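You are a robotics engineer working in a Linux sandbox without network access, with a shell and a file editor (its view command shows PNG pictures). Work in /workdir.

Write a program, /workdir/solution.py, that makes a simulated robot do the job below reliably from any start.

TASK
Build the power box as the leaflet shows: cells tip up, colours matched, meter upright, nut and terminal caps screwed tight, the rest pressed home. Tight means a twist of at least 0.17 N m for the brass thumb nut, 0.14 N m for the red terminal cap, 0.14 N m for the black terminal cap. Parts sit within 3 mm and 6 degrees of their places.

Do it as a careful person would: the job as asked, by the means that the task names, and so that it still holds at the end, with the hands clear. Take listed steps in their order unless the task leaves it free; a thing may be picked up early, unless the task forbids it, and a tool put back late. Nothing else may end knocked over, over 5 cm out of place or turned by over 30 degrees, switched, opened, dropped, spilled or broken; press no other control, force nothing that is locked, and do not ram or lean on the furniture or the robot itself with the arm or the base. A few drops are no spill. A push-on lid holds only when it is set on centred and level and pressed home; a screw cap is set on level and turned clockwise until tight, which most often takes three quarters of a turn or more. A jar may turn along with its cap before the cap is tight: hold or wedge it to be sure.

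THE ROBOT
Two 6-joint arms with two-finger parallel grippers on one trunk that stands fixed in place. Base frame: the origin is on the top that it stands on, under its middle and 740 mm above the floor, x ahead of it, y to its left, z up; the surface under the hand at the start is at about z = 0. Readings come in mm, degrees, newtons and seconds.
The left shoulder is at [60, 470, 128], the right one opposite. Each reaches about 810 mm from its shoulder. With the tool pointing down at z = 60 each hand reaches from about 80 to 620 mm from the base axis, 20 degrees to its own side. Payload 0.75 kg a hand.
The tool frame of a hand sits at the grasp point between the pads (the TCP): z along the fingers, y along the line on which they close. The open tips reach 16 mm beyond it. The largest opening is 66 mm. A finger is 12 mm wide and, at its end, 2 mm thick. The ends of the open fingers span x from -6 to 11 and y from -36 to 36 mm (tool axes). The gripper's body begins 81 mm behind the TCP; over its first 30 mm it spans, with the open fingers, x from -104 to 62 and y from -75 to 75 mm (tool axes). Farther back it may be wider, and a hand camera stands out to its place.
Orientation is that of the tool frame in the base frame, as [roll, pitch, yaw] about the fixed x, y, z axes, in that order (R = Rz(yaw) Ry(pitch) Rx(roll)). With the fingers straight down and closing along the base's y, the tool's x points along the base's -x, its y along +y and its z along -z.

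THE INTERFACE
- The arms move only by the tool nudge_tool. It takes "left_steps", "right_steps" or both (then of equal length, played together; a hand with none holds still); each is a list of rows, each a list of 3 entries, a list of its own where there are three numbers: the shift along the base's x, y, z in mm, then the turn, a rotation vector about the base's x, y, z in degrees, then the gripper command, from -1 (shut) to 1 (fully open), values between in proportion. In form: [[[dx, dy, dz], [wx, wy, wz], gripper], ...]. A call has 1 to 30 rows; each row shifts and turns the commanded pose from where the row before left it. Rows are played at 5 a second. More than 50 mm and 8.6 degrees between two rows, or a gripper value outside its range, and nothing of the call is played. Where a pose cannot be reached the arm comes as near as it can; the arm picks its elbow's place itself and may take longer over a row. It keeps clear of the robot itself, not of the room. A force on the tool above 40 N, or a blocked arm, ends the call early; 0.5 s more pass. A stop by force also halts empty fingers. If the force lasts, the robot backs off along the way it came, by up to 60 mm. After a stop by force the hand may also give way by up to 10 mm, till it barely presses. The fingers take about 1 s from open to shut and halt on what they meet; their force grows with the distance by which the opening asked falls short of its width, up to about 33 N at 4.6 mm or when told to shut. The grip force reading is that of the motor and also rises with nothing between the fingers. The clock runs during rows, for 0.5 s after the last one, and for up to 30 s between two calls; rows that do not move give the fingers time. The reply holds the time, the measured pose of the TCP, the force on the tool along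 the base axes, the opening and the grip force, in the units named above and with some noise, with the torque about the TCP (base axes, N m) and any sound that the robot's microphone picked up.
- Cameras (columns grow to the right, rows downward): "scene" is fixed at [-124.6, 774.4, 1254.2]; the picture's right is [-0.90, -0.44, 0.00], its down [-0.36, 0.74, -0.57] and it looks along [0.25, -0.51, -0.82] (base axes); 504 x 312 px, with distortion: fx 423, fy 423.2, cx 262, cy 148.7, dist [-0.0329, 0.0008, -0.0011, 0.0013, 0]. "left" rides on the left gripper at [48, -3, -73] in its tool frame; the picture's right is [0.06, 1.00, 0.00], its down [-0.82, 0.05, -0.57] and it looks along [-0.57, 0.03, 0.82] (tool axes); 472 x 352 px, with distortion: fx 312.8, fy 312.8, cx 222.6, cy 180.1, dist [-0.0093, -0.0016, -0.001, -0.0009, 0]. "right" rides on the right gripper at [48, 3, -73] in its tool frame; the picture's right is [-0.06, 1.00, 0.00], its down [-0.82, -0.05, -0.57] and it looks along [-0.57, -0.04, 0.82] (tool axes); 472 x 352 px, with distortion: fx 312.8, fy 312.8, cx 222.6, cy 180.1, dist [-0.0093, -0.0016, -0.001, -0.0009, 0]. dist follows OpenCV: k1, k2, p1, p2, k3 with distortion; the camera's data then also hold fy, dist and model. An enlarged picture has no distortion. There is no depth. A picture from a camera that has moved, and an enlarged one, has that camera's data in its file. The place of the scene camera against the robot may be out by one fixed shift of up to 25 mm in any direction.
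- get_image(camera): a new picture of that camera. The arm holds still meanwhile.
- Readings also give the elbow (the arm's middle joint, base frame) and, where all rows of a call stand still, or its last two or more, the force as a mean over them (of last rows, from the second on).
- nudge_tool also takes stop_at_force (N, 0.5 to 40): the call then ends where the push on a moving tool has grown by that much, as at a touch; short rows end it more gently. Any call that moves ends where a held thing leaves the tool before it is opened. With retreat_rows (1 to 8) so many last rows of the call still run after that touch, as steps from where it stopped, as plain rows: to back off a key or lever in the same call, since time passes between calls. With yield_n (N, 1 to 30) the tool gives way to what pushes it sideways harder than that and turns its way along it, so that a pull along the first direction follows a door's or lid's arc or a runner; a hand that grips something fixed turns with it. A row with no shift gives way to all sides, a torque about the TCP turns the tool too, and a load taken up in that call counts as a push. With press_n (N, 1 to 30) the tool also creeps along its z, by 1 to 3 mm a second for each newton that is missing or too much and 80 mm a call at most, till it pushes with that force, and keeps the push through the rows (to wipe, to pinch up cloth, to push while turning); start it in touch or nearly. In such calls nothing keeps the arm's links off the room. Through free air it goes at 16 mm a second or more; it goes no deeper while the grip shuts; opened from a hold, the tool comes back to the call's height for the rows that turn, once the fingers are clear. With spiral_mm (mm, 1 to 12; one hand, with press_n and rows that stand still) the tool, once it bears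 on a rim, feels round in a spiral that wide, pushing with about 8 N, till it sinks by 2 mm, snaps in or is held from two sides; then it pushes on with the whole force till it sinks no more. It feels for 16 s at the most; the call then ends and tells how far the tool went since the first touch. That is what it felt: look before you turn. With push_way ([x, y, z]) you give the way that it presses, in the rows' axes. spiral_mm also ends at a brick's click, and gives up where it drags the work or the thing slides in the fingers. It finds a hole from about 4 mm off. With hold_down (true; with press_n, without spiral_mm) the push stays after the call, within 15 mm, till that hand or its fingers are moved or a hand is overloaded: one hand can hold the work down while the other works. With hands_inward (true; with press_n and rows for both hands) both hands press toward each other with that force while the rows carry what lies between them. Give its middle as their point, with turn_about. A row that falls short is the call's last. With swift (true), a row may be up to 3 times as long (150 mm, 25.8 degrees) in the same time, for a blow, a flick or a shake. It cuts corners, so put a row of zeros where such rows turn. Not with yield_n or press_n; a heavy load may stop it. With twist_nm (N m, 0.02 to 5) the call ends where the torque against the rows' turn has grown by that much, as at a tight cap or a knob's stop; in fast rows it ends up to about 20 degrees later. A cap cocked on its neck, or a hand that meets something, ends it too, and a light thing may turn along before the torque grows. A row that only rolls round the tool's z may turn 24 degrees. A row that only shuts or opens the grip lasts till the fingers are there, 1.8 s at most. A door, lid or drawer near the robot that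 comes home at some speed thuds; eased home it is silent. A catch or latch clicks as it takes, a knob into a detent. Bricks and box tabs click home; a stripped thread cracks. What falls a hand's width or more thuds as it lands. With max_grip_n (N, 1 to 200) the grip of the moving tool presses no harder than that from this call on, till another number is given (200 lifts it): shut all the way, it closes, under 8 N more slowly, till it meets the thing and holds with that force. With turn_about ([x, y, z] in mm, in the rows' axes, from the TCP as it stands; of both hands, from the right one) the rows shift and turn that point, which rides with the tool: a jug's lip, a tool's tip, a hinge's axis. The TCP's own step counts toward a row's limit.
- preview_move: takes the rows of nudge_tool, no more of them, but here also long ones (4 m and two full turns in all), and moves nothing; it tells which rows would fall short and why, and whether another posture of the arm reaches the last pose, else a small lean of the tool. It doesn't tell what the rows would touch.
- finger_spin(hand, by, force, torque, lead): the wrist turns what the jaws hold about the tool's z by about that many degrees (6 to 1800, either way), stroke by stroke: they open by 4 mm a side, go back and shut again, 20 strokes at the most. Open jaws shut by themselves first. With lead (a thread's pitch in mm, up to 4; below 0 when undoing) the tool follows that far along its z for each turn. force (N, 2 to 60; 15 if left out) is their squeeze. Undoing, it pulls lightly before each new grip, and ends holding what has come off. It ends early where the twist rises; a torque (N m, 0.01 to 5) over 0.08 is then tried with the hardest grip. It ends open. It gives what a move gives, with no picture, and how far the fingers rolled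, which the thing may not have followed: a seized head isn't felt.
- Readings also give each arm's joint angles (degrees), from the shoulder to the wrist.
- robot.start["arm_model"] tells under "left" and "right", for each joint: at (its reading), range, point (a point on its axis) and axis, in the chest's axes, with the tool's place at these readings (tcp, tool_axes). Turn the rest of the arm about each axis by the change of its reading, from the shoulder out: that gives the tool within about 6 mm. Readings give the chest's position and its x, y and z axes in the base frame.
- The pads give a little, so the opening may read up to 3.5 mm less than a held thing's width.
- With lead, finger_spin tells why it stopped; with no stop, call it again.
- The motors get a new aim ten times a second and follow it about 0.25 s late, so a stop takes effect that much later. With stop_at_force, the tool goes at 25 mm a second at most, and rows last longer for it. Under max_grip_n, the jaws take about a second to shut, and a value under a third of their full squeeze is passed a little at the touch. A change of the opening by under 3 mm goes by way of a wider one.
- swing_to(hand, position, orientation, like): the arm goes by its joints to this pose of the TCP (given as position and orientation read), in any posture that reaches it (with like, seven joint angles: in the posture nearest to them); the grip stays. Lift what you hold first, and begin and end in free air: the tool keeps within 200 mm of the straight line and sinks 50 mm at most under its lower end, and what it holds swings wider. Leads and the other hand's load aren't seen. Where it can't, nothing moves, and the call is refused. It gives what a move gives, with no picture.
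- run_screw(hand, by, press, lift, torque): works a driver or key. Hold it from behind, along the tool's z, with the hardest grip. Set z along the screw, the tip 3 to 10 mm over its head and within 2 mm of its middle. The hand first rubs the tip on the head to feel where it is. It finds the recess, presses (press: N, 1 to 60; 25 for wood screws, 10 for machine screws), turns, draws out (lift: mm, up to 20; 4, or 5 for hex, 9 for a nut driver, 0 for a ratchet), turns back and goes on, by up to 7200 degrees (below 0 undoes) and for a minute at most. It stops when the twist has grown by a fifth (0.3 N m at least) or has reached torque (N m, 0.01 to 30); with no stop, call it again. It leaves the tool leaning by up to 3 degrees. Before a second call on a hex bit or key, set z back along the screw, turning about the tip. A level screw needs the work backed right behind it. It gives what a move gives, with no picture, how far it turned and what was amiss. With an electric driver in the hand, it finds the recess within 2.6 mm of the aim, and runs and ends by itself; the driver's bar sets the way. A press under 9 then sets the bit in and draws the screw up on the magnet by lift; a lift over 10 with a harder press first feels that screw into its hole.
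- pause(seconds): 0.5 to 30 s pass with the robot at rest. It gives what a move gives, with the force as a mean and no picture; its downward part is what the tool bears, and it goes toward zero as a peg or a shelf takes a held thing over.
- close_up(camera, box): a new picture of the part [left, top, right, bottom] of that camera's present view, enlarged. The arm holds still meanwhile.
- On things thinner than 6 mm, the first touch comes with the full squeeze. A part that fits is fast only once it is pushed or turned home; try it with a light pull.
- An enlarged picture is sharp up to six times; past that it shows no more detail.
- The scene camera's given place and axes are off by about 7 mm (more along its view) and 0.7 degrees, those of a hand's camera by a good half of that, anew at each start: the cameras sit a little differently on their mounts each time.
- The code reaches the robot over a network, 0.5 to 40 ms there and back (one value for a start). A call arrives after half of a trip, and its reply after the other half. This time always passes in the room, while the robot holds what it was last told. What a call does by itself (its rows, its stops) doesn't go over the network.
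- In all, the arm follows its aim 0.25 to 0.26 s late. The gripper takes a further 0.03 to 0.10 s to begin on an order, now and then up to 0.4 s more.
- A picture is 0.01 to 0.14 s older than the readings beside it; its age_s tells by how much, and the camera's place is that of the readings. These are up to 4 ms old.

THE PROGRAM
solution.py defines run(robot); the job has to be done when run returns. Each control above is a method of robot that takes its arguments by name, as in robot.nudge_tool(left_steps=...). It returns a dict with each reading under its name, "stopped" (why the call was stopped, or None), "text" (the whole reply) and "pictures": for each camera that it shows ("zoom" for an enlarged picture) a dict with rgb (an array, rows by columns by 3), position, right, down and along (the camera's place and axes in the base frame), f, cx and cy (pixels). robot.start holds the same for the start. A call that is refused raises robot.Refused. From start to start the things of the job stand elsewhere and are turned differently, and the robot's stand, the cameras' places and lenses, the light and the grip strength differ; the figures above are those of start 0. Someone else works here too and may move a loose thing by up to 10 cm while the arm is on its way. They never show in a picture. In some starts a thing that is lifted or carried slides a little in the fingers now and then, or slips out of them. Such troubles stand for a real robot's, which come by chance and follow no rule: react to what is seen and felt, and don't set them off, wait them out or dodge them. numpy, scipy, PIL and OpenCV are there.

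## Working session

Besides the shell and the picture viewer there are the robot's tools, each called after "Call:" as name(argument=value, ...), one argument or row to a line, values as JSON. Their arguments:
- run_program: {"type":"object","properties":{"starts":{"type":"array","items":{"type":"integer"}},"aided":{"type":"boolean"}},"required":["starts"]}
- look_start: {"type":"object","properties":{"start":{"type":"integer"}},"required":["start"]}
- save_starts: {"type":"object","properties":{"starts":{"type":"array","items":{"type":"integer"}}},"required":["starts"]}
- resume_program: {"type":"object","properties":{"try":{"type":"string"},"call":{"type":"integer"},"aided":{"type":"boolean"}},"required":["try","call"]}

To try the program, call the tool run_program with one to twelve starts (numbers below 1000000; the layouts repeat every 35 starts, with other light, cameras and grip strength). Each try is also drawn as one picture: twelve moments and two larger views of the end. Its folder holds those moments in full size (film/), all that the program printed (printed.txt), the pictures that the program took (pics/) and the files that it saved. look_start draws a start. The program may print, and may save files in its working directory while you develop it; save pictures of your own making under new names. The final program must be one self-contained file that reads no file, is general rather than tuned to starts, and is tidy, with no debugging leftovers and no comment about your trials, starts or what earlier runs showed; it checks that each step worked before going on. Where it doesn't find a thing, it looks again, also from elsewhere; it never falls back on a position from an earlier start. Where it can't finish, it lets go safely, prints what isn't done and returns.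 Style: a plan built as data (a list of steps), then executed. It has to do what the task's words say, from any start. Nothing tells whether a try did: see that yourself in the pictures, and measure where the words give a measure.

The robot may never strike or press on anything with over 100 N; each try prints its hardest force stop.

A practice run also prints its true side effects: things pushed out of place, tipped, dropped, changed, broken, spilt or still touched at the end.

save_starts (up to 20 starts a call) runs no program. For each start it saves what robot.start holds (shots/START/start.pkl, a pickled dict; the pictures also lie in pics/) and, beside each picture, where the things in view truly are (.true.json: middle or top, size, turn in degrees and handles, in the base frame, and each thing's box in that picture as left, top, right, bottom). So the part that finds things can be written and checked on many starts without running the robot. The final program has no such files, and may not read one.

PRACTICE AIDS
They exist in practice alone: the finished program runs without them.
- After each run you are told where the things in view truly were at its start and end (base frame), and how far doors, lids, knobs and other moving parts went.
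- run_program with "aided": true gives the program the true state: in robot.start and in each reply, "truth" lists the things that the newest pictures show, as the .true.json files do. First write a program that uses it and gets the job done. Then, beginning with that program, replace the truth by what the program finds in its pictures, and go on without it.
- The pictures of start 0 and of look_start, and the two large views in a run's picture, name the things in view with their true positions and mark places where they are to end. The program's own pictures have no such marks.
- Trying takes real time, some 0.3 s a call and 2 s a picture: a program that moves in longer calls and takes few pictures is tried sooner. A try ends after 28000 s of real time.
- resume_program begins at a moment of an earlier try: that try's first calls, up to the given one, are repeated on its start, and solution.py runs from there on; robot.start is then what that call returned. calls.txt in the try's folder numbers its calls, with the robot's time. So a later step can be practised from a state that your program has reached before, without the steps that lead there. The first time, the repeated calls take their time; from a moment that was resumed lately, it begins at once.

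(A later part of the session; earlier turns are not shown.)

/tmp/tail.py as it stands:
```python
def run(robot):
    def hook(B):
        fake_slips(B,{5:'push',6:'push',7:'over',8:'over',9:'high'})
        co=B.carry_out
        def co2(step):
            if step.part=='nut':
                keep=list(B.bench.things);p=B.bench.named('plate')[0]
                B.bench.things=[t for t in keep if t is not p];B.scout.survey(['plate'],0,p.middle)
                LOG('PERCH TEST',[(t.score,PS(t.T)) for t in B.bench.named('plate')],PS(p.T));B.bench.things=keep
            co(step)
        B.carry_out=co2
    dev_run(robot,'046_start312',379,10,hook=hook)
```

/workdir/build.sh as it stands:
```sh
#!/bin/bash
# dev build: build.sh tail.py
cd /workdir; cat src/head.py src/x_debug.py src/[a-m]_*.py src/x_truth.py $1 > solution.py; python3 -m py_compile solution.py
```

```bash
cd /workdir && ls runs | grep -c start; for f in runs/0[2-4]*/log.txt; do grep -H -B1 'TROUBLE.*slipped' $f | grep -v '^--' | sed -E 's/runs\/|\/log.txt//g; s/ +/ /g' | awk '/ > /{s=$0; next} {print s " || " $0}' | sed -E "s/F \[[^]]*\] M \[[^]]*\]//; s/\|\| [^ ]+ +[0-9. ]+TROUBLE//" | cut -c1-230; done; ls runs/0[2-4]*/log.txt | wc -l
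```

```text
222
025_start18- 239 209.4 > nudge_ {'left_steps': 8} [386.09 70.46 171.78]  w 0.0 25.5 STOP stopped in row 8 (left hand): the held thing left the tool; the commanded pose is now the measured one stopped in row 8 (left hand): the held
025_start18- 320 284.4 > nudge_ {'left_steps': 23} [438.68 82.84 135.81]  w 0.0 25.6 STOP stopped in row 9 (left hand): the held thing left the tool; the commanded pose is now the measured one stopped in row 9 (left hand): the hel
025_start2- 148 136.0 > nudge_ {'left_steps': 7} [312.32 50.45 170.31]  w 0.0 26.1 STOP stopped in row 7 (left hand): the held thing left the tool; the commanded pose is now the measured one stopped in row 7 (left hand): the held 
025_start26- 270 253.5 > nudge_ {'left_steps': 9} [415.47 12.22 182.56]  w 0.0 17.9 STOP stopped in row 8 (left hand): the held thing left the tool; the commanded pose is now the measured one stopped in row 8 (left hand): the held
025_start26- 371 348.5 > nudge_ {'right_steps': 30} [175.73 -29.83 124.4 ]  w 0.0 17.9 STOP stopped in row 8 (right hand): the held thing left the tool; the commanded pose is now the measured one stopped in row 8 (right hand): the
025_start26- 399 386.3 > nudge_ {'right_steps': 21} [313.73 -55.31 160.16]  w 0.0 18.2 STOP stopped in row 17 (right hand): the held thing left the tool; the commanded pose is now the measured one stopped in row 17 (right hand): t
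026_start0- 690 622.7 > nudge_ {'right_steps': 15} [446.94 8.69 138.81]  w 0.0 26.3 STOP stopped in row 8 (right hand): the held thing left the tool; the commanded pose is now the measured one stopped in row 8 (right hand): the he
026_start0-1031 1045.1 > nudge_ {'right_steps': 30} [185.22 60.98 111.57]  w 0.0 23.4 STOP stopped in row 8 (right hand): the held thing left the tool; the commanded pose is now the measured one stopped in row 8 (right hand): the 
026_start10- 336 311.7 > nudge_ {'left_steps': 30} [317.87 95.26 129.41]  w 0.0 25.0 STOP stopped in row 8 (left hand): the held thing left the tool; the commanded pose is now the measured one stopped in row 8 (left hand): the hel
026_start11- 526 452.7 > nudge_ {'left_steps': 16} [177. 195.17 146.36]  w 0.0 25.6 STOP stopped in row 8 (left hand): the held thing left the tool; the commanded pose is now the measured one stops so far: 1, the hardest at 40 N /
026_start3- 482 464.2 > nudge_ {'right_steps': 30} [ 334.17 -317.17 86.3 ]  w 0.0 16.9 STOP stopped in row 5 (right hand): the held thing left the tool; the commanded pose is now the measured one stopped in row 5 (right hand): the
026_start3- 590 583.9 > nudge_ {'right_steps': 30} [ 349.18 -313.98 76.57]  w 0.0 16.5 STOP stopped in row 5 (right hand): the held thing left the tool; the commanded pose is now the measured one stopped in row 5 (right hand): the
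027_start13- 198 204.3 > nudge_ {'left_steps': 15} [272.46 105.72 175.03]  w 0.0 25.5 STOP stopped in row 8 (left hand): the held thing left the tool; the commanded pose is now the measured one stopped in row 8 (left hand): the he
027_start20- 192 190.9 > nudge_ {'left_steps': 21} [444.67 133.22 192.42]  w 0.0 17.4 STOP stopped in row 8 (left hand): the held thing left the tool; the commanded pose is now the measured one stopped in row 8 (left hand): the he
028_start103- 343 323.6 > nudge_ {'left_steps': 11} [237.7 -35.02 144.07]  w 0.0 21.5 STOP stopped in row 7 (left hand): the held thing left the tool; the commanded pose is now the measured one stopped in row 7 (left hand): the he
028_start103- 762 844.1 > nudge_ {'right_steps': 23} [ 521.18 -305.69 261.38]  w 0.0 20.4 STOP stopped in row 8 (right hand): the held thing left the tool; the commanded pose is now the measured one stopped in row 8 (right hand): 
028_start92- 295 284.3 > nudge_ {'left_steps': 22} [526.26 229.53 144.06]  w 0.0 20.4 STOP stopped in row 8 (left hand): the held thing left the tool; the commanded pose is now the measured one stopped in row 8 (left hand): the he
028_start92- 392 379.4 > nudge_ {'right_steps': 14} [ 333.32 -102.76 121.23]  w 0.0 20.1 STOP stopped in row 9 (right hand): the held thing left the tool; the commanded pose is now the measured one stopped in row 9 (right hand): t
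028_start94- 402 381.0 > nudge_ {'right_steps': 30} [ 302.51 -129.71 174.24]  w 0.0 23.0 STOP stopped in row 9 (right hand): the held thing left the tool; the commanded pose is now the measured one stopped in row 9 (right hand): t
029_start107- 295 269.4 > nudge_ {'left_steps': 10} [296.68 -16.83 168.48]  w 0.0 25.8 STOP stopped in row 9 (left hand): the held thing left the tool; the commanded pose is now the measured one stopped in row 9 (left hand): the h
029_start114- 233 213.3 > nudge_ {'left_steps': 23} [207.62 -46.66 195.88]  w 0.0 25.9 STOP stopped in row 8 (left hand): the held thing left the tool; the commanded pose is now the measured one stopped in row 8 (left hand): the h
029_start114- 435 416.2 > nudge_ {'left_steps': 27} [262.49 -13.41 124.59]  w 0.0 23.6 STOP stopped in row 11 (left hand): the held thing left the tool; the commanded pose is now the measured one stopped in row 11 (left hand): the
029_start114- 786 851.4 > nudge_ {'left_steps': 30} [468.36 79.34 149.67]  w 0.0 23.8 STOP stopped in row 7 (left hand): the held thing left the tool; the commanded pose is now the measured one stopped in row 7 (left hand): the he
029_start114- 811 913.1 > nudge_ {'left_steps': 30} [444.71 74.45 155.74]  w 0.0 26.0 STOP stopped in row 9 (left hand): the held thing left the tool; the commanded pose is now the measured one stopped in row 9 (left hand): the he
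029_start127- 303 303.5 > nudge_ {'left_steps': 16} [513.07 239.66 174.16]  w 0.0 24.2 STOP stopped in row 8 (left hand): the held thing left the tool; the commanded pose is now the measured one stopped in row 8 (left hand): the h
030_start140- 289 298.5 > nudge_ {'left_steps': 16} [268.72 47.57 145.92]  w 0.0 26.3 STOP stopped in row 8 (left hand): the held thing left the tool; the commanded pose is now the measured one stopped in row 8 (left hand): the he
030_start145- 544 573.9 > nudge_ {'right_steps': 15} [ 281.97 -213.74 117.07]  w 4.8 0.1 STOP stopped in row 8 (right hand): the held thing left the tool; the commanded pose is now the measured one stopped in row 8 (right hand): t
030_start147- 246 235.6 > nudge_ {'right_steps': 17} [483.06 37.62 136.88]  w 0.0 25.5 STOP stopped in row 8 (right hand): the held thing left the tool; the commanded pose is now the measured one stopped in row 8 (right hand): the
030_start152- 327 363.1 > nudge_ {'left_steps': 30} [174.29 205.34 98.74]  w 0.0 19.2 STOP stopped in row 5 (left hand): the held thing left the tool; the commanded pose is now the measured one stopped in row 5 (left hand): the he
030_start158- 811 983.1 > nudge_ {'right_steps': 30} [ 479.47 -336.1 311.88]  w 0.0 25.1 STOP stopped in row 9 (right hand): the held thing left the tool; the commanded pose is now the measured one stops so far: 1, the hardest at 
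033_start180- 225 223.8 > nudge_ {'left_steps': 15} [182.79 150.64 144.65]  w 0.0 19.9 STOP stopped in row 8 (left hand): the held thing left the tool; the commanded pose is now the measured one stopped in row 8 (left hand): the h
033_start189- 410 458.5 > nudge_ {'right_steps': 16} [195.57 -87.44 77.05]  w 0.0 18.4 STOP stopped in row 8 (right hand): the held thing left the tool; the commanded pose is now the measured one stopped in row 8 (right hand): the
039_start245- 381 388.1 > nudge_ {'right_steps': 17} [449.98 11.4 137.04]  w 0.0 21.0 STOP stopped in row 8 (right hand): the held thing left the tool; the commanded pose is now the measured one stopped in row 8 (right hand): the 
039_start245- 697 799.2 > nudge_ {'right_steps': 30} [185.59 36.43 107.9 ]  w 0.0 24.1 STOP stopped in row 9 (right hand): the held thing left the tool; the commanded pose is now the measured one stopped in row 9 (right hand): the
039_start245- 831 967.5 > nudge_ {'right_steps': 30} [155.94 70.02 174.54]  w 0.0 23.0 STOP stopped in row 9 (right hand): the held thing left the tool; the commanded pose is now the measured one stopped in row 9 (right hand): the
039_start245- 865 1029.5 > nudge_ {'left_steps': 30} [ 120.27 -155.49 132.89]  w 0.0 23.4 STOP stopped in row 27 (left hand): the held thing left the tool; the commanded pose is now the measured one stopped in row 27 (left hand): 
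039_start260- 248 217.8 > nudge_ {'left_steps': 19} [238.81 207.86 151.43]  w 0.0 23.8 STOP stopped in row 7 (left hand): the held thing left the tool; the commanded pose is now the measured one stopped in row 7 (left hand): the h
039_start262- 448 475.1 > nudge_ {'right_steps': 18} [243.87 16.43 121.15]  w 0.0 23.0 STOP stopped in row 15 (right hand): the held thing left the tool; the commanded pose is now the measured one stopped in row 15 (right hand): t
039_start265- 465 521.8 > nudge_ {'left_steps': 30} [281.03 401.58 91.76]  w 0.0 26.3 STOP stopped in row 5 (left hand): the held thing left the tool; the commanded pose is now the measured one stops so far: 3, the hardest at 44 N
039_start265- 490 557.0 > nudge_ {'left_steps': 30} [272.48 401.23 49.75]  w 0.0 26.0 STOP stopped in row 3 (left hand): the held thing left the tool; the commanded pose is now the measured one stops so far: 3, the hardest at 44 N
039_start265- 517 593.9 > nudge_ {'left_steps': 30} [272.84 399.68 45.11]  w 0.0 25.9 STOP stopped in row 3 (left hand): the held thing left the tool; the commanded pose is now the measured one stops so far: 3, the hardest at 44 N
039_start265- 545 632.3 > nudge_ {'left_steps': 30} [278.87 399.41 45.35]  w 0.0 25.8 STOP stopped in row 3 (left hand): the held thing left the tool; the commanded pose is now the measured one stops so far: 3, the hardest at 44 N
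039_start266- 200 180.2 > nudge_ {'left_steps': 18} [363.39 302.75 142.46]  w 0.0 19.6 STOP stopped in row 9 (left hand): the held thing left the tool; the commanded pose is now the measured one stopped in row 9 (left hand): the h
046_start311- 245 242.2 > nudge_ {'left_steps': 12} [176.22 168.01 136.91]  w 0.0 23.2 STOP stopped in row 8 (left hand): the held thing left the tool; the commanded pose is now the measured one stopped in row 8 (left hand): the h
135
```

```bash
cd /workdir && echo 'def run(robot): dev_run(robot)' > /tmp/tail.py && ./build.sh /tmp/tail.py && cp -r src bak/src_053
```

```text
(no output)
```

Call:
run_program(
  starts=[405,412,413,414,415,416,417,418,419,420,421,422],
  aided=true,
)

```text
start 405: the program ran to its end; ended at 1398 s after 1151 calls; force stops 0; side effects: none; picture: runs/053_start405/film.png
truly, at the start (base frame, mm): power box base middle [266.0, 21.0, 53.0], turned -38.0 degrees; battery cell middle [386.0, 368.0, 9.0], turned -178.0 degrees; battery cell middle [289.0, 366.0, 9.0], turned -165.0 degrees; battery cell middle [371.0, 408.0, 9.0], turned 122.0 degrees; battery cell middle [450.0, 182.0, 33.0], turned 78.0 degrees; battery cell middle [194.0, 299.0, 33.0], turned 159.0 degrees; battery cell middle [450.0, 132.0, 33.0], turned -28.0 degrees; contact plate middle [337.0, -226.0, 14.0], turned -63.0 degrees; brass thumb nut middle [457.0, -111.0, 8.0], turned -26.0 degrees; red fuse middle [404.0, 210.0, 22.0], turned 155.0 degrees; blue fuse middle [193.0, 371.0, 17.0], turned 127.0 degrees; relay middle [480.0, 261.0, 13.0], turned 124.0 degrees; relay middle [121.0, 249.0, 18.0], turned -113.0 degrees; finned charger middle [345.0, 222.0, 33.0], turned -137.0 degrees; power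 box hood middle [503.0, -302.0, 68.0], turned 1.0 degrees; volt meter middle [473.0, -416.0, 13.0], turned -4.0 degrees
truly, at the end (base frame, mm): power box base middle [262.0, 27.0, 53.0], turned -41.0 degrees; battery cell middle [261.0, 63.0, 52.0], turned -90.0 degrees; battery cell middle [206.0, 40.0, 52.0], turned -3.0 degrees; battery cell middle [222.0, 98.0, 52.0], turned 51.0 degrees; brass thumb nut middle [224.0, 60.0, 100.0], turned -94.0 degrees; red fuse middle [249.0, 2.0, 38.0], turned 139.0 degrees; finned charger middle [323.0, -25.0, 49.0], turned -40.0 degrees; power box hood middle [262.0, 27.0, 80.0], turned -41.0 degrees; volt meter middle [337.0, 0.0, 115.0], turned -40.0 degrees; charging outlet middle [300.0, -43.0, 115.0], turned -41.0 degrees; switch knob middle [289.0, 3.0, 125.0], turned -16.0 degrees; red terminal cap middle [190.0, 50.0, 129.0], turned 144.0 degrees; black terminal cap middle [229.0, 95.0, 129.0], turned -130.0 degrees; charcoal cartridge middle [356.0, 479.0, 22.0], turned -89.0 degrees; funnel lid middle [450.0, 425.0, 14.0], turned -90.0 degrees; gravel cartridge middle [260.0, 475.0, 22.0], turned -90.0 degrees

start 412: the program ran to its end; ended at 1186 s after 1091 calls; force stops 0; side effects: none; picture: runs/053_start412/film.png
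truly, at the start (base frame, mm): power box base middle [225.0, -20.0, 53.0], turned 78.0 degrees; battery cell middle [161.0, 215.0, 33.0], turned -137.0 degrees; battery cell middle [379.0, 16.0, 33.0], turned -47.0 degrees; battery cell middle [458.0, 71.0, 33.0], turned -123.0 degrees; battery cell middle [153.0, 273.0, 33.0], turned 46.0 degrees; battery cell middle [310.0, 231.0, 38.0], turned 166.0 degrees; battery cell middle [349.0, -27.0, 33.0], turned 51.0 degrees; contact plate middle [251.0, -225.0, 14.0], turned -89.0 degrees; brass thumb nut middle [289.0, -376.0, 8.0], turned -176.0 degrees; red fuse middle [175.0, 255.0, 5.0], turned -69.0 degrees; yellow fuse middle [223.0, 214.0, 17.0], turned 179.0 degrees; relay middle [433.0, -74.0, 18.0], turned 10.0 degrees; relay middle [482.0, 21.0, 18.0], turned -163.0 degrees; finned charger middle [544.0, 331.0, 8.0], turned 118.0 degrees; power box hood middle [435.0, -260.0, 68.0], turned -90.0 degrees; volt meter middle [339.0, -289.0, 13.0], turned 109.0 degrees
truly, at the end (base frame, mm): power box base middle [225.0, -21.0, 53.0], turned 78.0 degrees; battery cell middle [183.0, -91.0, 52.0], turned -153.0 degrees; relay middle [202.0, -5.0, 41.0], turned -12.0 degrees; relay middle [209.0, 28.0, 40.0], turned 169.0 degrees; finned charger middle [241.0, 57.0, 49.0], turned 77.0 degrees; power box hood middle [225.0, -21.0, 80.0], turned 78.0 degrees; volt meter middle [212.0, 57.0, 115.0], turned 78.0 degrees; charging outlet middle [267.0, 46.0, 115.0], turned 78.0 degrees; switch knob middle [232.0, 14.0, 125.0], turned -66.0 degrees; red terminal cap middle [240.0, -95.0, 129.0], turned -45.0 degrees; black terminal cap middle [181.0, -83.0, 129.0], turned -34.0 degrees; charcoal cartridge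 middle [355.0, 475.0, 22.0], turned -90.0 degrees; gravel cartridge middle [260.0, 475.0, 22.0], turned -90.0 degrees; thumb nut middle [455.0, 505.0, 8.0], turned -90.0 degrees; sand cartridge middle [355.0, 565.0, 22.0], turned -90.0 degrees; thumb nut middle [455.0, 570.0, 8.0], turned -90.0 degrees

start 413: the program ran to its end; ended at 1194 s after 1031 calls; force stops 0; side effects: none; picture: runs/053_start413/film.png
truly, at the start (base frame, mm): power box base middle [295.0, 40.0, 53.0], turned -90.0 degrees; battery cell middle [388.0, 56.0, 33.0], turned 52.0 degrees; battery cell middle [47.0, 92.0, 33.0], turned -167.0 degrees; battery cell middle [310.0, 459.0, 33.0], turned -59.0 degrees; battery cell middle [374.0, 181.0, 33.0], turned 23.0 degrees; battery cell middle [119.0, 2.0, 33.0], turned -127.0 degrees; battery cell middle [171.0, 14.0, 33.0], turned -160.0 degrees; contact plate middle [253.0, -129.0, 14.0], turned -93.0 degrees; red fuse middle [386.0, 395.0, 22.0], turned 57.0 degrees; blue fuse middle [389.0, 134.0, 17.0], turned 167.0 degrees; relay middle [403.0, 2.0, 18.0], turned 17.0 degrees; relay middle [153.0, 342.0, 18.0], turned -161.0 degrees; finned charger middle [178.0, 256.0, 11.0], turned 1.0 degrees; power box hood middle [416.0, -299.0, 68.0], turned 106.0 degrees; volt meter middle [129.0, -228.0, 13.0], turned 40.0 degrees; charging outlet middle [230.0, -342.0, 13.0], turned -31.0 degrees
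truly, at the end (base frame, mm): power box base middle [294.0, 41.0, 53.0], turned -90.0 degrees; battery cell middle [266.0, 119.0, 52.0], turned 109.0 degrees; battery cell middle [267.0, 67.0, 52.0], turned 12.0 degrees; battery cell middle [321.0, 119.0, 52.0], turned -107.0 degrees; contact plate middle [294.0, 93.0, 89.0], turned -89.0 degrees; blue fuse middle [267.0, 14.0, 38.0], turned -90.0 degrees; relay middle [320.0, -2.0, 40.0], turned 1.0 degrees; power box hood middle [294.0, 41.0, 80.0], turned -90.0 degrees; volt meter middle [322.0, -33.0, 115.0], turned -90.0 degrees; charging outlet middle [266.0, -33.0, 115.0], turned 90.0 degrees; switch knob middle [294.0, 5.0, 125.0], turned 80.0 degrees; red terminal cap middle [264.0, 111.0, 129.0], turned 3.0 degrees; black terminal cap middle [324.0, 112.0, 129.0], turned 25.0 degrees; funnel lid middle [400.0, 475.0, 14.0], turned -90.0 degrees; charcoal cartridge middle [305.0, 525.0, 22.0], turned -90.0 degrees; parts holder middle [302.0, 307.0, 10.0], turned -89.0 degrees

start 414: the program ran to its end; ended at 1170 s after 1024 calls; force stops 0; side effects: none; picture: runs/053_start414/film.png
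truly, at the start (base frame, mm): power box base middle [217.0, -84.0, 53.0], turned -23.0 degrees; battery cell middle [243.0, 306.0, 33.0], turned 146.0 degrees; battery cell middle [201.0, 49.0, 33.0], turned 146.0 degrees; battery cell middle [468.0, 90.0, 33.0], turned -25.0 degrees; battery cell middle [387.0, 228.0, 38.0], turned -146.0 degrees; battery cell middle [305.0, 303.0, 33.0], turned 141.0 degrees; battery cell middle [398.0, -37.0, 33.0], turned 47.0 degrees; contact plate middle [261.0, -241.0, 14.0], turned -78.0 degrees; brass thumb nut middle [294.0, -406.0, 8.0], turned 73.0 degrees; red fuse middle [112.0, 49.0, 17.0], turned 60.0 degrees; blue fuse middle [485.0, 202.0, 17.0], turned -58.0 degrees; yellow fuse middle [226.0, 266.0, 6.0], turned 131.0 degrees; relay middle [444.0, -84.0, 18.0], turned -115.0 degrees; relay middle [509.0, 287.0, 18.0], turned -74.0 degrees; finned charger middle [417.0, 75.0, 31.0], turned 6.0 degrees; power box hood middle [444.0, -384.0, 68.0], turned 13.0 degrees
truly, at the end (base frame, mm): power box base middle [215.0, -85.0, 53.0], turned -22.0 degrees; battery cell middle [134.0, -82.0, 52.0], turned 122.0 degrees; battery cell middle [178.0, -41.0, 52.0], turned 103.0 degrees; battery cell middle [202.0, -51.0, 52.0], turned -42.0 degrees; battery cell middle [154.0, -32.0, 52.0], turned 178.0 degrees; contact plate middle [167.0, -66.0, 89.0], turned -21.0 degrees; red fuse middle [211.0, -113.0, 38.0], turned -22.0 degrees; blue fuse middle [231.0, -120.0, 38.0], turned 158.0 degrees; yellow fuse middle [250.0, -128.0, 38.0], turned -22.0 degrees; relay middle [266.0, -77.0, 40.0], turned 158.0 degrees; relay middle [235.0, -65.0, 40.0], turned -112.0 degrees; finned charger middle [290.0, -116.0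, 49.0], turned -22.0 degrees; power box hood middle [215.0, -85.0, 80.0], turned -22.0 degrees; volt meter middle [295.0, -87.0, 115.0], turned -22.0 degrees; charging outlet middle [274.0, -139.0, 115.0], turned -22.0 degrees; switch knob middle [249.0, -99.0, 125.0], turned -93.0 degrees

start 415: the program ran to its end; ended at 1248 s after 1093 calls; force stops 0; side effects: none; picture: runs/053_start415/film.png
truly, at the start (base frame, mm): power box base middle [354.0, -129.0, 53.0], turned -164.0 degrees; battery cell middle [489.0, 155.0, 33.0], turned 162.0 degrees; battery cell middle [353.0, 53.0, 38.0], turned -28.0 degrees; battery cell middle [125.0, 139.0, 33.0], turned -122.0 degrees; battery cell middle [212.0, 287.0, 33.0], turned 42.0 degrees; battery cell middle [166.0, 249.0, 33.0], turned 177.0 degrees; battery cell middle [350.0, 289.0, 33.0], turned 77.0 degrees; contact plate middle [264.0, -281.0, 14.0], turned -84.0 degrees; brass thumb nut middle [135.0, -258.0, 8.0], turned 7.0 degrees; red fuse middle [385.0, 112.0, 22.0], turned -107.0 degrees; yellow fuse middle [109.0, 180.0, 17.0], turned -90.0 degrees; relay middle [465.0, 93.0, 18.0], turned 65.0 degrees; relay middle [366.0, 3.0, 18.0], turned 69.0 degrees; finned charger middle [145.0, -72.0, 8.0], turned -121.0 degrees; power box hood middle [460.0, -516.0, 68.0], turned -154.0 degrees; volt meter middle [492.0, -345.0, 13.0], turned -38.0 degrees
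truly, at the end (base frame, mm): power box base middle [353.0, -131.0, 53.0], turned -165.0 degrees; battery cell middle [409.0, -144.0, 52.0], turned -172.0 degrees; battery cell middle [370.0, -98.0, 52.0], turned -115.0 degrees; battery cell middle [420.0, -85.0, 52.0], turned 155.0 degrees; battery cell middle [395.0, -92.0, 52.0], turned 68.0 degrees; red fuse middle [340.0, -107.0, 38.0], turned -165.0 degrees; blue fuse middle [320.0, -112.0, 38.0], turned -165.0 degrees; yellow fuse middle [300.0, -118.0, 38.0], turned -165.0 degrees; relay middle [317.0, -168.0, 41.0], turned 15.0 degrees; relay middle [349.0, -159.0, 41.0], turned 15.0 degrees; finned charger middle [276.0, -152.0, 49.0], turned -164.0 degrees; power box hood middle [353.0, -131.0, 80.0], turned -164.0 degrees; volt meter middle [289.0, -178.0, 115.0], turned -164.0 degrees; charging outlet middle [274.0, -124.0, 115.0], turned 16.0 degrees; switch knob middle [318.0, -141.0, 125.0], turned -30.0 degrees; red terminal cap middle [412.0, -83.0, 129.0], turned 41.0 degrees

start 416: the program ran to its end; ended at 1416 s after 1273 calls; force stops 0; side effects: none; picture: runs/053_start416/film.png
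truly, at the start (base frame, mm): power box base middle [327.0, 77.0, 53.0], turned -93.0 degrees; battery cell middle [433.0, 389.0, 33.0], turned -140.0 degrees; battery cell middle [96.0, 227.0, 33.0], turned 64.0 degrees; battery cell middle [228.0, -44.0, 33.0], turned -85.0 degrees; battery cell middle [432.0, 216.0, 9.0], turned -93.0 degrees; battery cell middle [267.0, 359.0, 38.0], turned -26.0 degrees; battery cell middle [429.0, 170.0, 33.0], turned -64.0 degrees; contact plate middle [129.0, -123.0, 14.0], turned -127.0 degrees; brass thumb nut middle [90.0, 44.0, 8.0], turned -161.0 degrees; red fuse middle [144.0, 305.0, 17.0], turned -87.0 degrees; blue fuse middle [74.0, 169.0, 17.0], turned 7.0 degrees; yellow fuse middle [160.0, 170.0, 17.0], turned -60.0 degrees; relay middle [229.0, 157.0, 18.0], turned -160.0 degrees; relay middle [121.0, 105.0, 18.0], turned 112.0 degrees; finned charger middle [460.0, 328.0, 8.0], turned -82.0 degrees; power box hood middle [391.0, -214.0, 68.0], turned -91.0 degrees
truly, at the end (base frame, mm): power box base middle [326.0, 78.0, 53.0], turned -92.0 degrees; battery cell middle [299.0, 104.0, 52.0], turned -100.0 degrees; battery cell middle [353.0, 103.0, 52.0], turned 67.0 degrees; battery cell middle [355.0, 154.0, 52.0], turned 16.0 degrees; red fuse middle [298.0, 73.0, 38.0], turned -92.0 degrees; blue fuse middle [297.0, 52.0, 38.0], turned 88.0 degrees; relay middle [350.0, 33.0, 40.0], turned 178.0 degrees; relay middle [351.0, 66.0, 41.0], turned 88.0 degrees; finned charger middle [322.0, -2.0, 49.0], turned -92.0 degrees; power box hood middle [326.0, 78.0, 80.0], turned -92.0 degrees; volt meter middle [215.0, -146.0, 13.0], turned -56.0 degrees; charging outlet middle [294.0, 5.0, 115.0],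 turned -93.0 degrees; switch knob middle [324.0, 42.0, 125.0], turned -105.0 degrees; red terminal cap middle [396.0, -75.0, 10.0], turned 74.0 degrees; black terminal cap middle [195.0, 88.0, 10.0], turned -75.0 degrees; funnel lid middle [400.0, 475.0, 14.0], turned -90.0 degrees
capped

start 417: the program ran to its end; ended at 1154 s after 1021 calls; force stops 0; side effects: none; picture: runs/053_start417/film.png
truly, at the start (base frame, mm): power box base middle [345.0, 40.0, 53.0], turned -90.0 degrees; battery cell middle [192.0, 62.0, 33.0], turned 11.0 degrees; battery cell middle [130.0, 183.0, 33.0], turned -148.0 degrees; battery cell middle [210.0, 312.0, 33.0], turned -159.0 degrees; battery cell middle [434.0, 284.0, 38.0], turned -10.0 degrees; battery cell middle [370.0, 244.0, 38.0], turned 64.0 degrees; battery cell middle [309.0, 447.0, 33.0], turned -131.0 degrees; contact plate middle [238.0, -164.0, 14.0], turned -121.0 degrees; brass thumb nut middle [282.0, -247.0, 8.0], turned -8.0 degrees; red fuse middle [528.0, 419.0, 17.0], turned -10.0 degrees; blue fuse middle [249.0, 54.0, 17.0], turned 159.0 degrees; yellow fuse middle [87.0, 349.0, 17.0], turned 173.0 degrees; relay middle [496.0, 354.0, 18.0], turned 128.0 degrees; relay middle [218.0, 143.0, 18.0], turned -64.0 degrees; finned charger middle [463.0, 157.0, 8.0], turned -141.0 degrees; power box hood middle [401.0, -235.0, 68.0], turned -85.0 degrees
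truly, at the end (base frame, mm): power box base middle [345.0, 40.0, 53.0], turned -90.0 degrees; battery cell middle [372.0, 66.0, 52.0], turned -101.0 degrees; battery cell middle [318.0, 65.0, 52.0], turned 30.0 degrees; battery cell middle [318.0, 92.0, 52.0], turned -119.0 degrees; red fuse middle [318.0, 34.0, 38.0], turned -90.0 degrees; relay middle [371.0, -4.0, 41.0], turned 0.0 degrees; finned charger middle [344.0, -40.0, 49.0], turned -90.0 degrees; power box hood middle [345.0, 40.0, 80.0], turned -90.0 degrees; volt meter middle [372.0, -34.0, 115.0], turned -90.0 degrees; charging outlet middle [316.0, -33.0, 115.0], turned 89.0 degrees; switch knob middle [345.0, 4.0, 125.0], turned 177.0 degrees; red terminal cap middle [315.0, 111.0, 129.0], turned -106.0 degrees; black terminal cap middle [375.0, 110.0, 129.0], turned -102.0 degrees; charcoal cartridge middle [355.0, 525.0, 22.0], turned -90.0 degrees; funnel lid middle [450.0, 475.0, 14.0], turned -90.0 degrees; parts holder middle [342.0, 292.0, 10.0], turned -90.0 degrees

start 418: the program ran to its end; ended at 1202 s after 1012 calls; force stops 0; side effects: none; picture: runs/053_start418/film.png
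truly, at the start (base frame, mm): power box base middle [325.0, 9.0, 53.0], turned -92.0 degrees; battery cell middle [322.0, 370.0, 33.0], turned 4.0 degrees; battery cell middle [176.0, 134.0, 33.0], turned 155.0 degrees; battery cell middle [164.0, -84.0, 33.0], turned -159.0 degrees; battery cell middle [136.0, 267.0, 33.0], turned -46.0 degrees; battery cell middle [523.0, 288.0, 33.0], turned 160.0 degrees; battery cell middle [231.0, 72.0, 33.0], turned -18.0 degrees; contact plate middle [290.0, -242.0, 14.0], turned -89.0 degrees; brass thumb nut middle [315.0, -355.0, 8.0], turned -173.0 degrees; red fuse middle [472.0, 244.0, 17.0], turned -11.0 degrees; yellow fuse middle [476.0, 355.0, 17.0], turned -158.0 degrees; relay middle [111.0, -79.0, 18.0], turned -25.0 degrees; relay middle [362.0, -141.0, 18.0], turned -134.0 degrees; finned charger middle [448.0, 87.0, 8.0], turned -34.0 degrees; power box hood middle [521.0, -323.0, 68.0], turned -67.0 degrees; volt meter middle [125.0, -195.0, 13.0], turned 103.0 degrees
truly, at the end (base frame, mm): power box base middle [323.0, 9.0, 53.0], turned -91.0 degrees; battery cell middle [298.0, 87.0, 52.0], turned 37.0 degrees; battery cell middle [352.0, 86.0, 52.0], turned -14.0 degrees; contact plate middle [324.0, 60.0, 89.0], turned -91.0 degrees; red fuse middle [296.0, 4.0, 38.0], turned 89.0 degrees; blue fuse middle [295.0, -17.0, 38.0], turned 89.0 degrees; yellow fuse middle [295.0, -38.0, 38.0], turned 88.0 degrees; relay middle [349.0, -36.0, 40.0], turned -91.0 degrees; finned charger middle [322.0, -71.0, 49.0], turned 89.0 degrees; power box hood middle [323.0, 9.0, 80.0], turned -91.0 degrees; volt meter middle [350.0, -65.0, 115.0], turned -91.0 degrees; charging outlet middle [294.0, -64.0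, 115.0], turned 89.0 degrees; switch knob middle [323.0, -27.0, 125.0], turned 106.0 degrees; red terminal cap middle [295.0, 80.0, 129.0], turned -77.0 degrees; black terminal cap middle [355.0, 79.0, 129.0], turned -59.0 degrees; charcoal cartridge middle [355.0, 475.0, 22.0], turned -90.0 degrees

start 419: the program ran to its end; ended at 1228 s after 1112 calls; force stops 0; side effects: none; picture: runs/053_start419/film.png
truly, at the start (base frame, mm): power box base middle [295.0, 40.0, 53.0], turned -90.0 degrees; battery cell middle [399.0, 140.0, 33.0], turned 91.0 degrees; battery cell middle [483.0, 420.0, 33.0], turned -41.0 degrees; battery cell middle [282.0, 173.0, 33.0], turned -173.0 degrees; battery cell middle [393.0, 102.0, 33.0], turned -116.0 degrees; contact plate middle [114.0, -124.0, 14.0], turned -67.0 degrees; brass thumb nut middle [191.0, -190.0, 8.0], turned 99.0 degrees; red fuse middle [213.0, 203.0, 22.0], turned -174.0 degrees; blue fuse middle [101.0, 194.0, 17.0], turned 89.0 degrees; yellow fuse middle [321.0, 428.0, 17.0], turned -23.0 degrees; relay middle [383.0, 299.0, 23.0], turned 31.0 degrees; relay middle [174.0, 137.0, 18.0], turned 72.0 degrees; finned charger middle [433.0, 292.0, 8.0], turned 171.0 degrees; power box hood middle [496.0, -335.0, 68.0], turned -61.0 degrees; volt meter middle [129.0, -12.0, 13.0], turned 12.0 degrees; charging outlet middle [393.0, -45.0, 13.0], turned 103.0 degrees
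truly, at the end (base frame, mm): power box base middle [295.0, 41.0, 53.0], turned -90.0 degrees; battery cell middle [267.0, 118.0, 52.0], turned 120.0 degrees; battery cell middle [267.0, 66.0, 52.0], turned 77.0 degrees; battery cell middle [321.0, 92.0, 52.0], turned -35.0 degrees; battery cell middle [268.0, 92.0, 52.0], turned 75.0 degrees; battery cell middle [321.0, 66.0, 52.0], turned -170.0 degrees; battery cell middle [321.0, 118.0, 52.0], turned -114.0 degrees; contact plate middle [294.0, 92.0, 89.0], turned -90.0 degrees; red fuse middle [268.0, 35.0, 38.0], turned 91.0 degrees; blue fuse middle [268.0, 14.0, 38.0], turned 91.0 degrees; yellow fuse middle [267.0, -7.0, 38.0], turned -89.0 degrees; relay middle [321.0, -3.0, 40.0], turned 0.0 degrees; finned charger middle [295.0, -39.0, 49.0], turned -90.0 degrees; power box hood middle [295.0, 41.0, 80.0], turned -90.0 degrees; volt meter middle [322.0, -33.0, 115.0], turned -91.0 degrees; charging outlet middle [266.0, -33.0, 115.0], turned 90.0 degrees

start 420: the program ran to its end; ended at 1225 s after 1117 calls; force stops 0; side effects: none; picture: runs/053_start420/film.png
truly, at the start (base frame, mm): power box base middle [360.0, -29.0, 53.0], turned -89.0 degrees; battery cell middle [239.0, 62.0, 33.0], turned 71.0 degrees; battery cell middle [370.0, 309.0, 38.0], turned 142.0 degrees; battery cell middle [101.0, 184.0, 33.0], turned 83.0 degrees; battery cell middle [216.0, 156.0, 33.0], turned 106.0 degrees; battery cell middle [111.0, -69.0, 33.0], turned -42.0 degrees; contact plate middle [234.0, -86.0, 14.0], turned -98.0 degrees; brass thumb nut middle [458.0, 11.0, 8.0], turned -93.0 degrees; red fuse middle [465.0, 307.0, 17.0], turned -48.0 degrees; blue fuse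 middle [216.0, -1.0, 17.0], turned -49.0 degrees; yellow fuse middle [220.0, 105.0, 17.0], turned 138.0 degrees; relay middle [97.0, 130.0, 18.0], turned -140.0 degrees; relay middle [295.0, 398.0, 18.0], turned 44.0 degrees; finned charger middle [210.0, 402.0, 8.0], turned 95.0 degrees; power box hood middle [391.0, -274.0, 68.0], turned -90.0 degrees; volt meter middle [295.0, -342.0, 13.0], turned 140.0 degrees
truly, at the end (base frame, mm): power box base middle [360.0, -29.0, 53.0], turned -89.0 degrees; battery cell middle [385.0, 49.0, 52.0], turned 89.0 degrees; battery cell middle [386.0, -4.0, 52.0], turned 98.0 degrees; battery cell middle [331.0, 47.0, 52.0], turned 54.0 degrees; contact plate middle [359.0, 21.0, 89.0], turned -89.0 degrees; brass thumb nut middle [359.0, 22.0, 100.0], turned 163.0 degrees; red fuse middle [333.0, -36.0, 39.0], turned -88.0 degrees; yellow fuse middle [334.0, -78.0, 38.0], turned 92.0 degrees; relay middle [386.0, -40.0, 40.0], turned -179.0 degrees; relay middle [387.0, -73.0, 40.0], turned 1.0 degrees; finned charger middle [362.0, -109.0, 49.0], turned -88.0 degrees; power box hood middle [360.0, -29.0, 80.0], turned -89.0 degrees; volt meter middle [390.0, -103.0, 115.0], turned -89.0 degrees; charging outlet middle [334.0, -104.0, 115.0], turned -88.0 degrees; switch knob middle [361.0, -65.0, 125.0], turned -176.0 degrees; red terminal cap middle [328.0, 40.0, 129.0], turned -129.0 degrees

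start 421: the program ran to its end; ended at 1134 s after 970 calls; force stops 0; side effects: none; picture: runs/053_start421/film.png
truly, at the start (base frame, mm): power box base middle [352.0, 8.0, 53.0], turned -94.0 degrees; battery cell middle [137.0, 320.0, 33.0], turned 171.0 degrees; battery cell middle [591.0, 337.0, 33.0], turned -126.0 degrees; battery cell middle [247.0, 49.0, 33.0], turned -28.0 degrees; battery cell middle [451.0, -1.0, 33.0], turned -97.0 degrees; battery cell middle [153.0, 104.0, 33.0], turned -67.0 degrees; contact plate middle [212.0, -157.0, 14.0], turned -85.0 degrees; brass thumb nut middle [241.0, -70.0, 8.0], turned 137.0 degrees; red fuse middle [342.0, 391.0, 5.0], turned -109.0 degrees; blue fuse middle [199.0, 195.0, 17.0], turned -51.0 degrees; yellow fuse middle [155.0, 374.0, 17.0], turned -169.0 degrees; relay middle [456.0, -116.0, 18.0], turned -165.0 degrees; relay middle [198.0, 93.0, 18.0], turned -33.0 degrees; finned charger middle [159.0, -28.0, 8.0], turned -32.0 degrees; power box hood middle [511.0, -340.0, 68.0], turned -96.0 degrees; volt meter middle [100.0, -266.0, 13.0], turned 14.0 degrees
truly, at the end (base frame, mm): power box base middle [351.0, 9.0, 53.0], turned -93.0 degrees; battery cell middle [329.0, 87.0, 52.0], turned -86.0 degrees; power box hood middle [351.0, 9.0, 80.0], turned -94.0 degrees; volt meter middle [374.0, -67.0, 115.0], turned -94.0 degrees; charging outlet middle [318.0, -64.0, 115.0], turned -94.0 degrees; switch knob middle [349.0, -27.0, 125.0], turned 140.0 degrees; red terminal cap middle [326.0, 80.0, 129.0], turned -62.0 degrees; black terminal cap middle [386.0, 76.0, 129.0], turned -109.0 degrees; charcoal cartridge middle [355.0, 475.0, 22.0], turned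 -90.0 degrees; funnel lid middle [450.0, 425.0, 14.0], turned -90.0 degrees; gravel cartridge middle [260.0, 475.0, 22.0], turned -90.0 degrees; thumb nut middle [455.0, 505.0, 8.0], turned -90.0 degrees; sand cartridge middle [355.0, 565.0, 22.0], turned -90.0 degrees; thumb nut middle [455.0, 570.0, 8.0], turned -90.0 degrees; steel cup middle [260.0, 565.0, 26.0], turned -90.0 degrees; parts holder middle [343.0, 241.0, 10.0], turned -90.0 degrees

start 422: the program ran to its end; ended at 1240 s after 1129 calls; force stops 0; side effects: none; picture: runs/053_start422/film.png
truly, at the start (base frame, mm): power box base middle [342.0, -2.0, 53.0], turned -90.0 degrees; battery cell middle [234.0, 148.0, 33.0], turned 113.0 degrees; battery cell middle [450.0, 56.0, 33.0], turned -102.0 degrees; battery cell middle [230.0, -91.0, 33.0], turned 64.0 degrees; battery cell middle [232.0, 277.0, 33.0], turned -75.0 degrees; battery cell middle [246.0, 46.0, 33.0], turned 166.0 degrees; battery cell middle [247.0, 96.0, 33.0], turned 65.0 degrees; contact plate middle [260.0, -195.0, 14.0], turned -90.0 degrees; brass thumb nut middle [116.0, -40.0, 8.0], turned 170.0 degrees; red fuse middle [375.0, 129.0, 5.0], turned 95.0 degrees; blue fuse middle [484.0, 13.0, 17.0], turned -4.0 degrees; yellow fuse middle [249.0, -24.0, 17.0], turned -13.0 degrees; relay middle [182.0, -93.0, 18.0], turned -40.0 degrees; relay middle [145.0, 94.0, 18.0], turned -165.0 degrees; finned charger middle [407.0, 223.0, 33.0], turned -120.0 degrees; power box hood middle [370.0, -237.0, 68.0], turned -85.0 degrees
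truly, at the end (base frame, mm): power box base middle [342.0, -2.0, 53.0], turned -90.0 degrees; battery cell middle [315.0, 49.0, 52.0], turned 147.0 degrees; battery cell middle [368.0, 75.0, 52.0], turned -103.0 degrees; battery cell middle [315.0, 23.0, 52.0], turned 86.0 degrees; battery cell middle [368.0, 49.0, 52.0], turned -23.0 degrees; battery cell middle [369.0, 23.0, 52.0], turned 117.0 degrees; battery cell middle [314.0, 75.0, 52.0], turned 13.0 degrees; contact plate middle [341.0, 48.0, 89.0], turned -89.0 degrees; red fuse middle [315.0, -9.0, 39.0], turned -89.0 degrees; blue fuse middle [315.0, -30.0, 38.0], turned -90.0 degrees; yellow fuse middle [315.0, -51.0, 38.0], turned 90.0 degrees; finned charger middle [343.0, -82.0, 49.0], turned -90.0 degrees; power box hood middle [342.0, -2.0, 80.0], turned -89.0 degrees; volt meter middle [371.0, -76.0, 115.0], turned -90.0 degrees; charging outlet middle [315.0, -77.0, 115.0], turned -89.0 degrees; switch knob middle [342.0, -38.0, 125.0], turned -113.0 degrees
```

```bash
cd /workdir && cp bak/final_048.py solution.py; W=40 ./st 053; grep -E 'ROLL|END' runs/053*/log.txt | cut -c1-220
```

```text
053_start405: ?| cel@189 t| cel@225 t| cel@260 tpC| cel@314 t| cel@351 Pt| cel@408 Pt| pla@465 [474:plate slipped out of the fingers ]?t| nut@512 twwwwwww| redf@612 t| bluf@646 t| yelf@673 t| rel@702 t| rel@741 Pt| cha@788 t| hoo@823 tp| kno@865 tp| out@907 tp| met@946 t(pop)| redc@971 t(pop)wwwwwp| blac@1052 tw(pop)wwwwpp end@1151
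053_start412: ?| cel@159 t| cel@188 t| cel@223 t| cel@250 t| cel@287 t| cel@315 t| pla@356 t| nut@383 twwwwwww| redf@469 Pt| bluf@516 t| yelf@543 t| rel@584 t| rel@623 t| cha@657 [659:charger is not where it was seen ]?[672:no hand can take the charger to its plac]Pt| hoo@737 tp| kno@777 t(pop)pp| out@831 tp| met@870 t| redc@899 tt(pop)wwwwwp| blac@988 tt(pop)wwwwwpp end@1091
053_start413: ?| cel@123 tpC| cel@174 t| cel@209 t| cel@244 t| cel@283 t| cel@311 t| pla@341 t| nut@376 twwwwwww| redf@455 t| bluf@494 t| yelf@532 t| rel@571 t| rel@604 t| cha@631 Pt| hoo@683 tp| kno@730 tt| out@765 [767:outlet is not where it was seen ]?t| met@811 tp| redc@852 twwwww| blac@926 t(pop)wwwwwpp end@1031
053_start414: ?| cel@118 t| cel@156 t| cel@188 t| cel@217 t| cel@252 t| cel@293 t| pla@327 t| nut@359 twwwwwww| redf@461 t| bluf@490 t| yelf@516 Pt| rel@574 t| rel@609 t| cha@643 t| hoo@679 tp| kno@724 t| out@755 t(pop)p| met@789 t| redc@821 tt(pop)wwwwwp| blac@914 [922:black cap is not where it was seen ]?t(pop)wwwwwpp end@1024
053_start415: ?| cel@176 Pt| cel@228 t| cel@258 Pt| cel@309 t| cel@346 Pt| cel@392 t| pla@430 t| nut@458 twwwwwww| redf@550 t| bluf@589 t| yelf@624 t| rel@655 t| rel@685 t| cha@719 Pt| hoo@772 tp| kno@809 t| out@838 [840:outlet is not where it was seen ]?t| met@878 t| redc@907 t(pop)wwwwwp| blac@994 t(pop)wwwwwpp end@1093
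053_start416: ?| cel@182 t| cel@217 t| cel@249 t| cel@285 t| cel@313 t| cel@354 Pt| pla@407 C| nut@429 twwwwwww| redf@513 t| bluf@539 t| yelf@563 t| rel@589 t| rel@621 t| cha@654 Pt| hoo@712 tp| kno@753 tp| out@790 tp| met@821 [828:meter slipped out of the fingers ]?[838:meter is not where it was seen ]?[855:meter is not where it was seen ]?[956:meter is not where it was seen ]?[1029:meter is not where it was seen ]?[1128:meter is not where it was seen ]?[1204:meter is not where it was seen ]CAPPED end@1273
053_start417: ?| cel@145 t| cel@180 t| cel@210 t| cel@241 t| cel@275 t| cel@308 t| pla@343 t| nut@375 twwwwwww| redf@455 t| bluf@486 t| yelf@519 t| rel@553 t| rel@582 t| cha@617 Pt| hoo@671 PPtp| kno@748 t| out@774 t| met@799 t| redc@828 ttwwwww| blac@917 t(pop)wwwwwpp end@1021
053_start418: ?| cel@122 t| cel@159 t| cel@197 tpC| cel@244 t| cel@280 t| cel@314 t| pla@342 t| nut@367 twwwwwww| redf@453 t| bluf@486 t| yelf@517 t| rel@543 [546:relay is not where it was seen ]?t| rel@587 t| cha@621 PPt| hoo@691 tp| kno@735 t| out@762 t| met@788 t| redc@818 t(pop)wwwwwp| blac@918 t(pop)wwwwwpp end@1012
053_start419: ?| cel@224 t| cel@254 t| cel@289 t| cel@321 t| cel@360 t| cel@390 t| pla@418 t| nut@442 ttwwwwwww| redf@543 t| bluf@576 t| yelf@608 t| rel@634 t| rel@665 t| cha@700 Ptt| hoo@771 tp| kno@809 t| out@835 t| met@863 [865:meter is not where it was seen ]?t(pop)p| redc@922 tww(pop)wwwp| blac@1001 ttw(pop)wwwwpp end@1112
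053_start420: ?| cel@115 t| cel@143 t| cel@174 t| cel@209 t| cel@246 t| cel@285 t| pla@320 t| nut@348 twwwwwww| redf@457 t| bluf@490 t| yelf@522 t| rel@552 t| rel@580 Pt| cha@623 PPt| hoo@701 tp| kno@741 t| out@767 t| met@793 t| redc@816 t(pop)wwwwwp| blac@901 t(pop)wwwwwpppppRESEATPtpp end@1117
053_start421: ?| cel@130 t| cel@165 t| cel@205 t| cel@232 t| cel@264 t| cel@298 t| pla@330 t| nut@361 twwwwwww| redf@447 Pt| bluf@498 t| yelf@523 t| rel@560 t| rel@588 t| cha@621 Pt| hoo@673 tp| kno@713 t| out@738 t| met@763 t| redc@789 twwwww(pop)p| blac@866 (pop)twwwwwpp end@970
053_start422: ?| cel@202 t| cel@234 t| cel@268 t| cel@310 t| cel@352 t| cel@390 t| pla@420 Pt| nut@466 twwwwwww| redf@552 Pt| bluf@608 t| yelf@642 t| rel@677 t| rel@708 t| cha@743 Pt| hoo@803 tp| kno@846 t| out@874 t| met@901 t| redc@926 t(pop)twwwww(pop)p| blac@1022 t(pop)wwwwwpp end@1129
runs/053_start405/log.txt:1151 1398.0 END ['snap', 'snap', 'snap', 'snap', 'snap', 'snap', 'snap', 'snap', 'pop', 'snap', 'snap', 'pop', 'snap', 'snap', 'pop', 'snap', 'pop', 'snap', 'pop', 'snap'] 0
runs/053_start412/log.txt:1091 1185.8 END ['snap', 'snap', 'snap', 'snap', 'snap', 'snap', 'snap', 'pop', 'snap', 'snap', 'snap', 'pop', 'snap', 'snap', 'pop', 'snap', 'pop', 'snap'] 0
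runs/053_start413/log.txt:1031 1193.8 END ['snap', 'snap', 'snap', 'snap', 'snap', 'snap', 'snap', 'snap', 'snap', 'snap', 'pop', 'snap', 'pop', 'snap'] 0
runs/053_start414/log.txt:1024 1170.0 END ['snap', 'snap', 'snap', 'snap', 'snap', 'snap', 'snap', 'snap', 'snap', 'pop', 'snap', 'snap', 'pop', 'snap', 'pop', 'snap'] 0
runs/053_start415/log.txt:1093 1248.2 END ['snap', 'snap', 'snap', 'snap', 'snap', 'snap', 'snap', 'snap', 'snap', 'snap', 'pop', 'snap', 'pop', 'snap'] 0
runs/053_start417/log.txt:1021 1153.8 END ['snap', 'snap', 'snap', 'snap', 'snap', 'snap', 'snap', 'snap', 'snap', 'snap', 'pop', 'snap'] 0
runs/053_start418/log.txt:1012 1201.6 END ['snap', 'snap', 'snap', 'snap', 'snap', 'snap', 'snap', 'snap', 'snap', 'snap', 'pop', 'snap', 'pop', 'snap'] 0
runs/053_start419/log.txt:1112 1228.3 END ['snap', 'snap', 'snap', 'snap', 'snap', 'snap', 'snap', 'snap', 'snap', 'snap', 'pop', 'snap', 'pop', 'snap', 'pop', 'snap'] 0
runs/053_start420/log.txt:1117 1225.2 END ['snap', 'snap', 'snap', 'snap', 'snap', 'snap', 'snap', 'snap', 'snap', 'snap', 'pop', 'snap', 'pop', 'snap'] 0
runs/053_start421/log.txt: 970 1134.2 END ['snap', 'snap', 'snap', 'snap', 'snap', 'snap', 'snap', 'snap', 'snap', 'snap', 'pop', 'snap', 'pop', 'snap'] 0
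runs/053_start422/log.txt:1129 1240.2 END ['snap', 'snap', 'snap', 'snap', 'snap', 'snap', 'snap', 'snap', 'snap', 'snap', 'pop', 'snap', 'pop', 'snap', 'pop', 'snap'] 0
```

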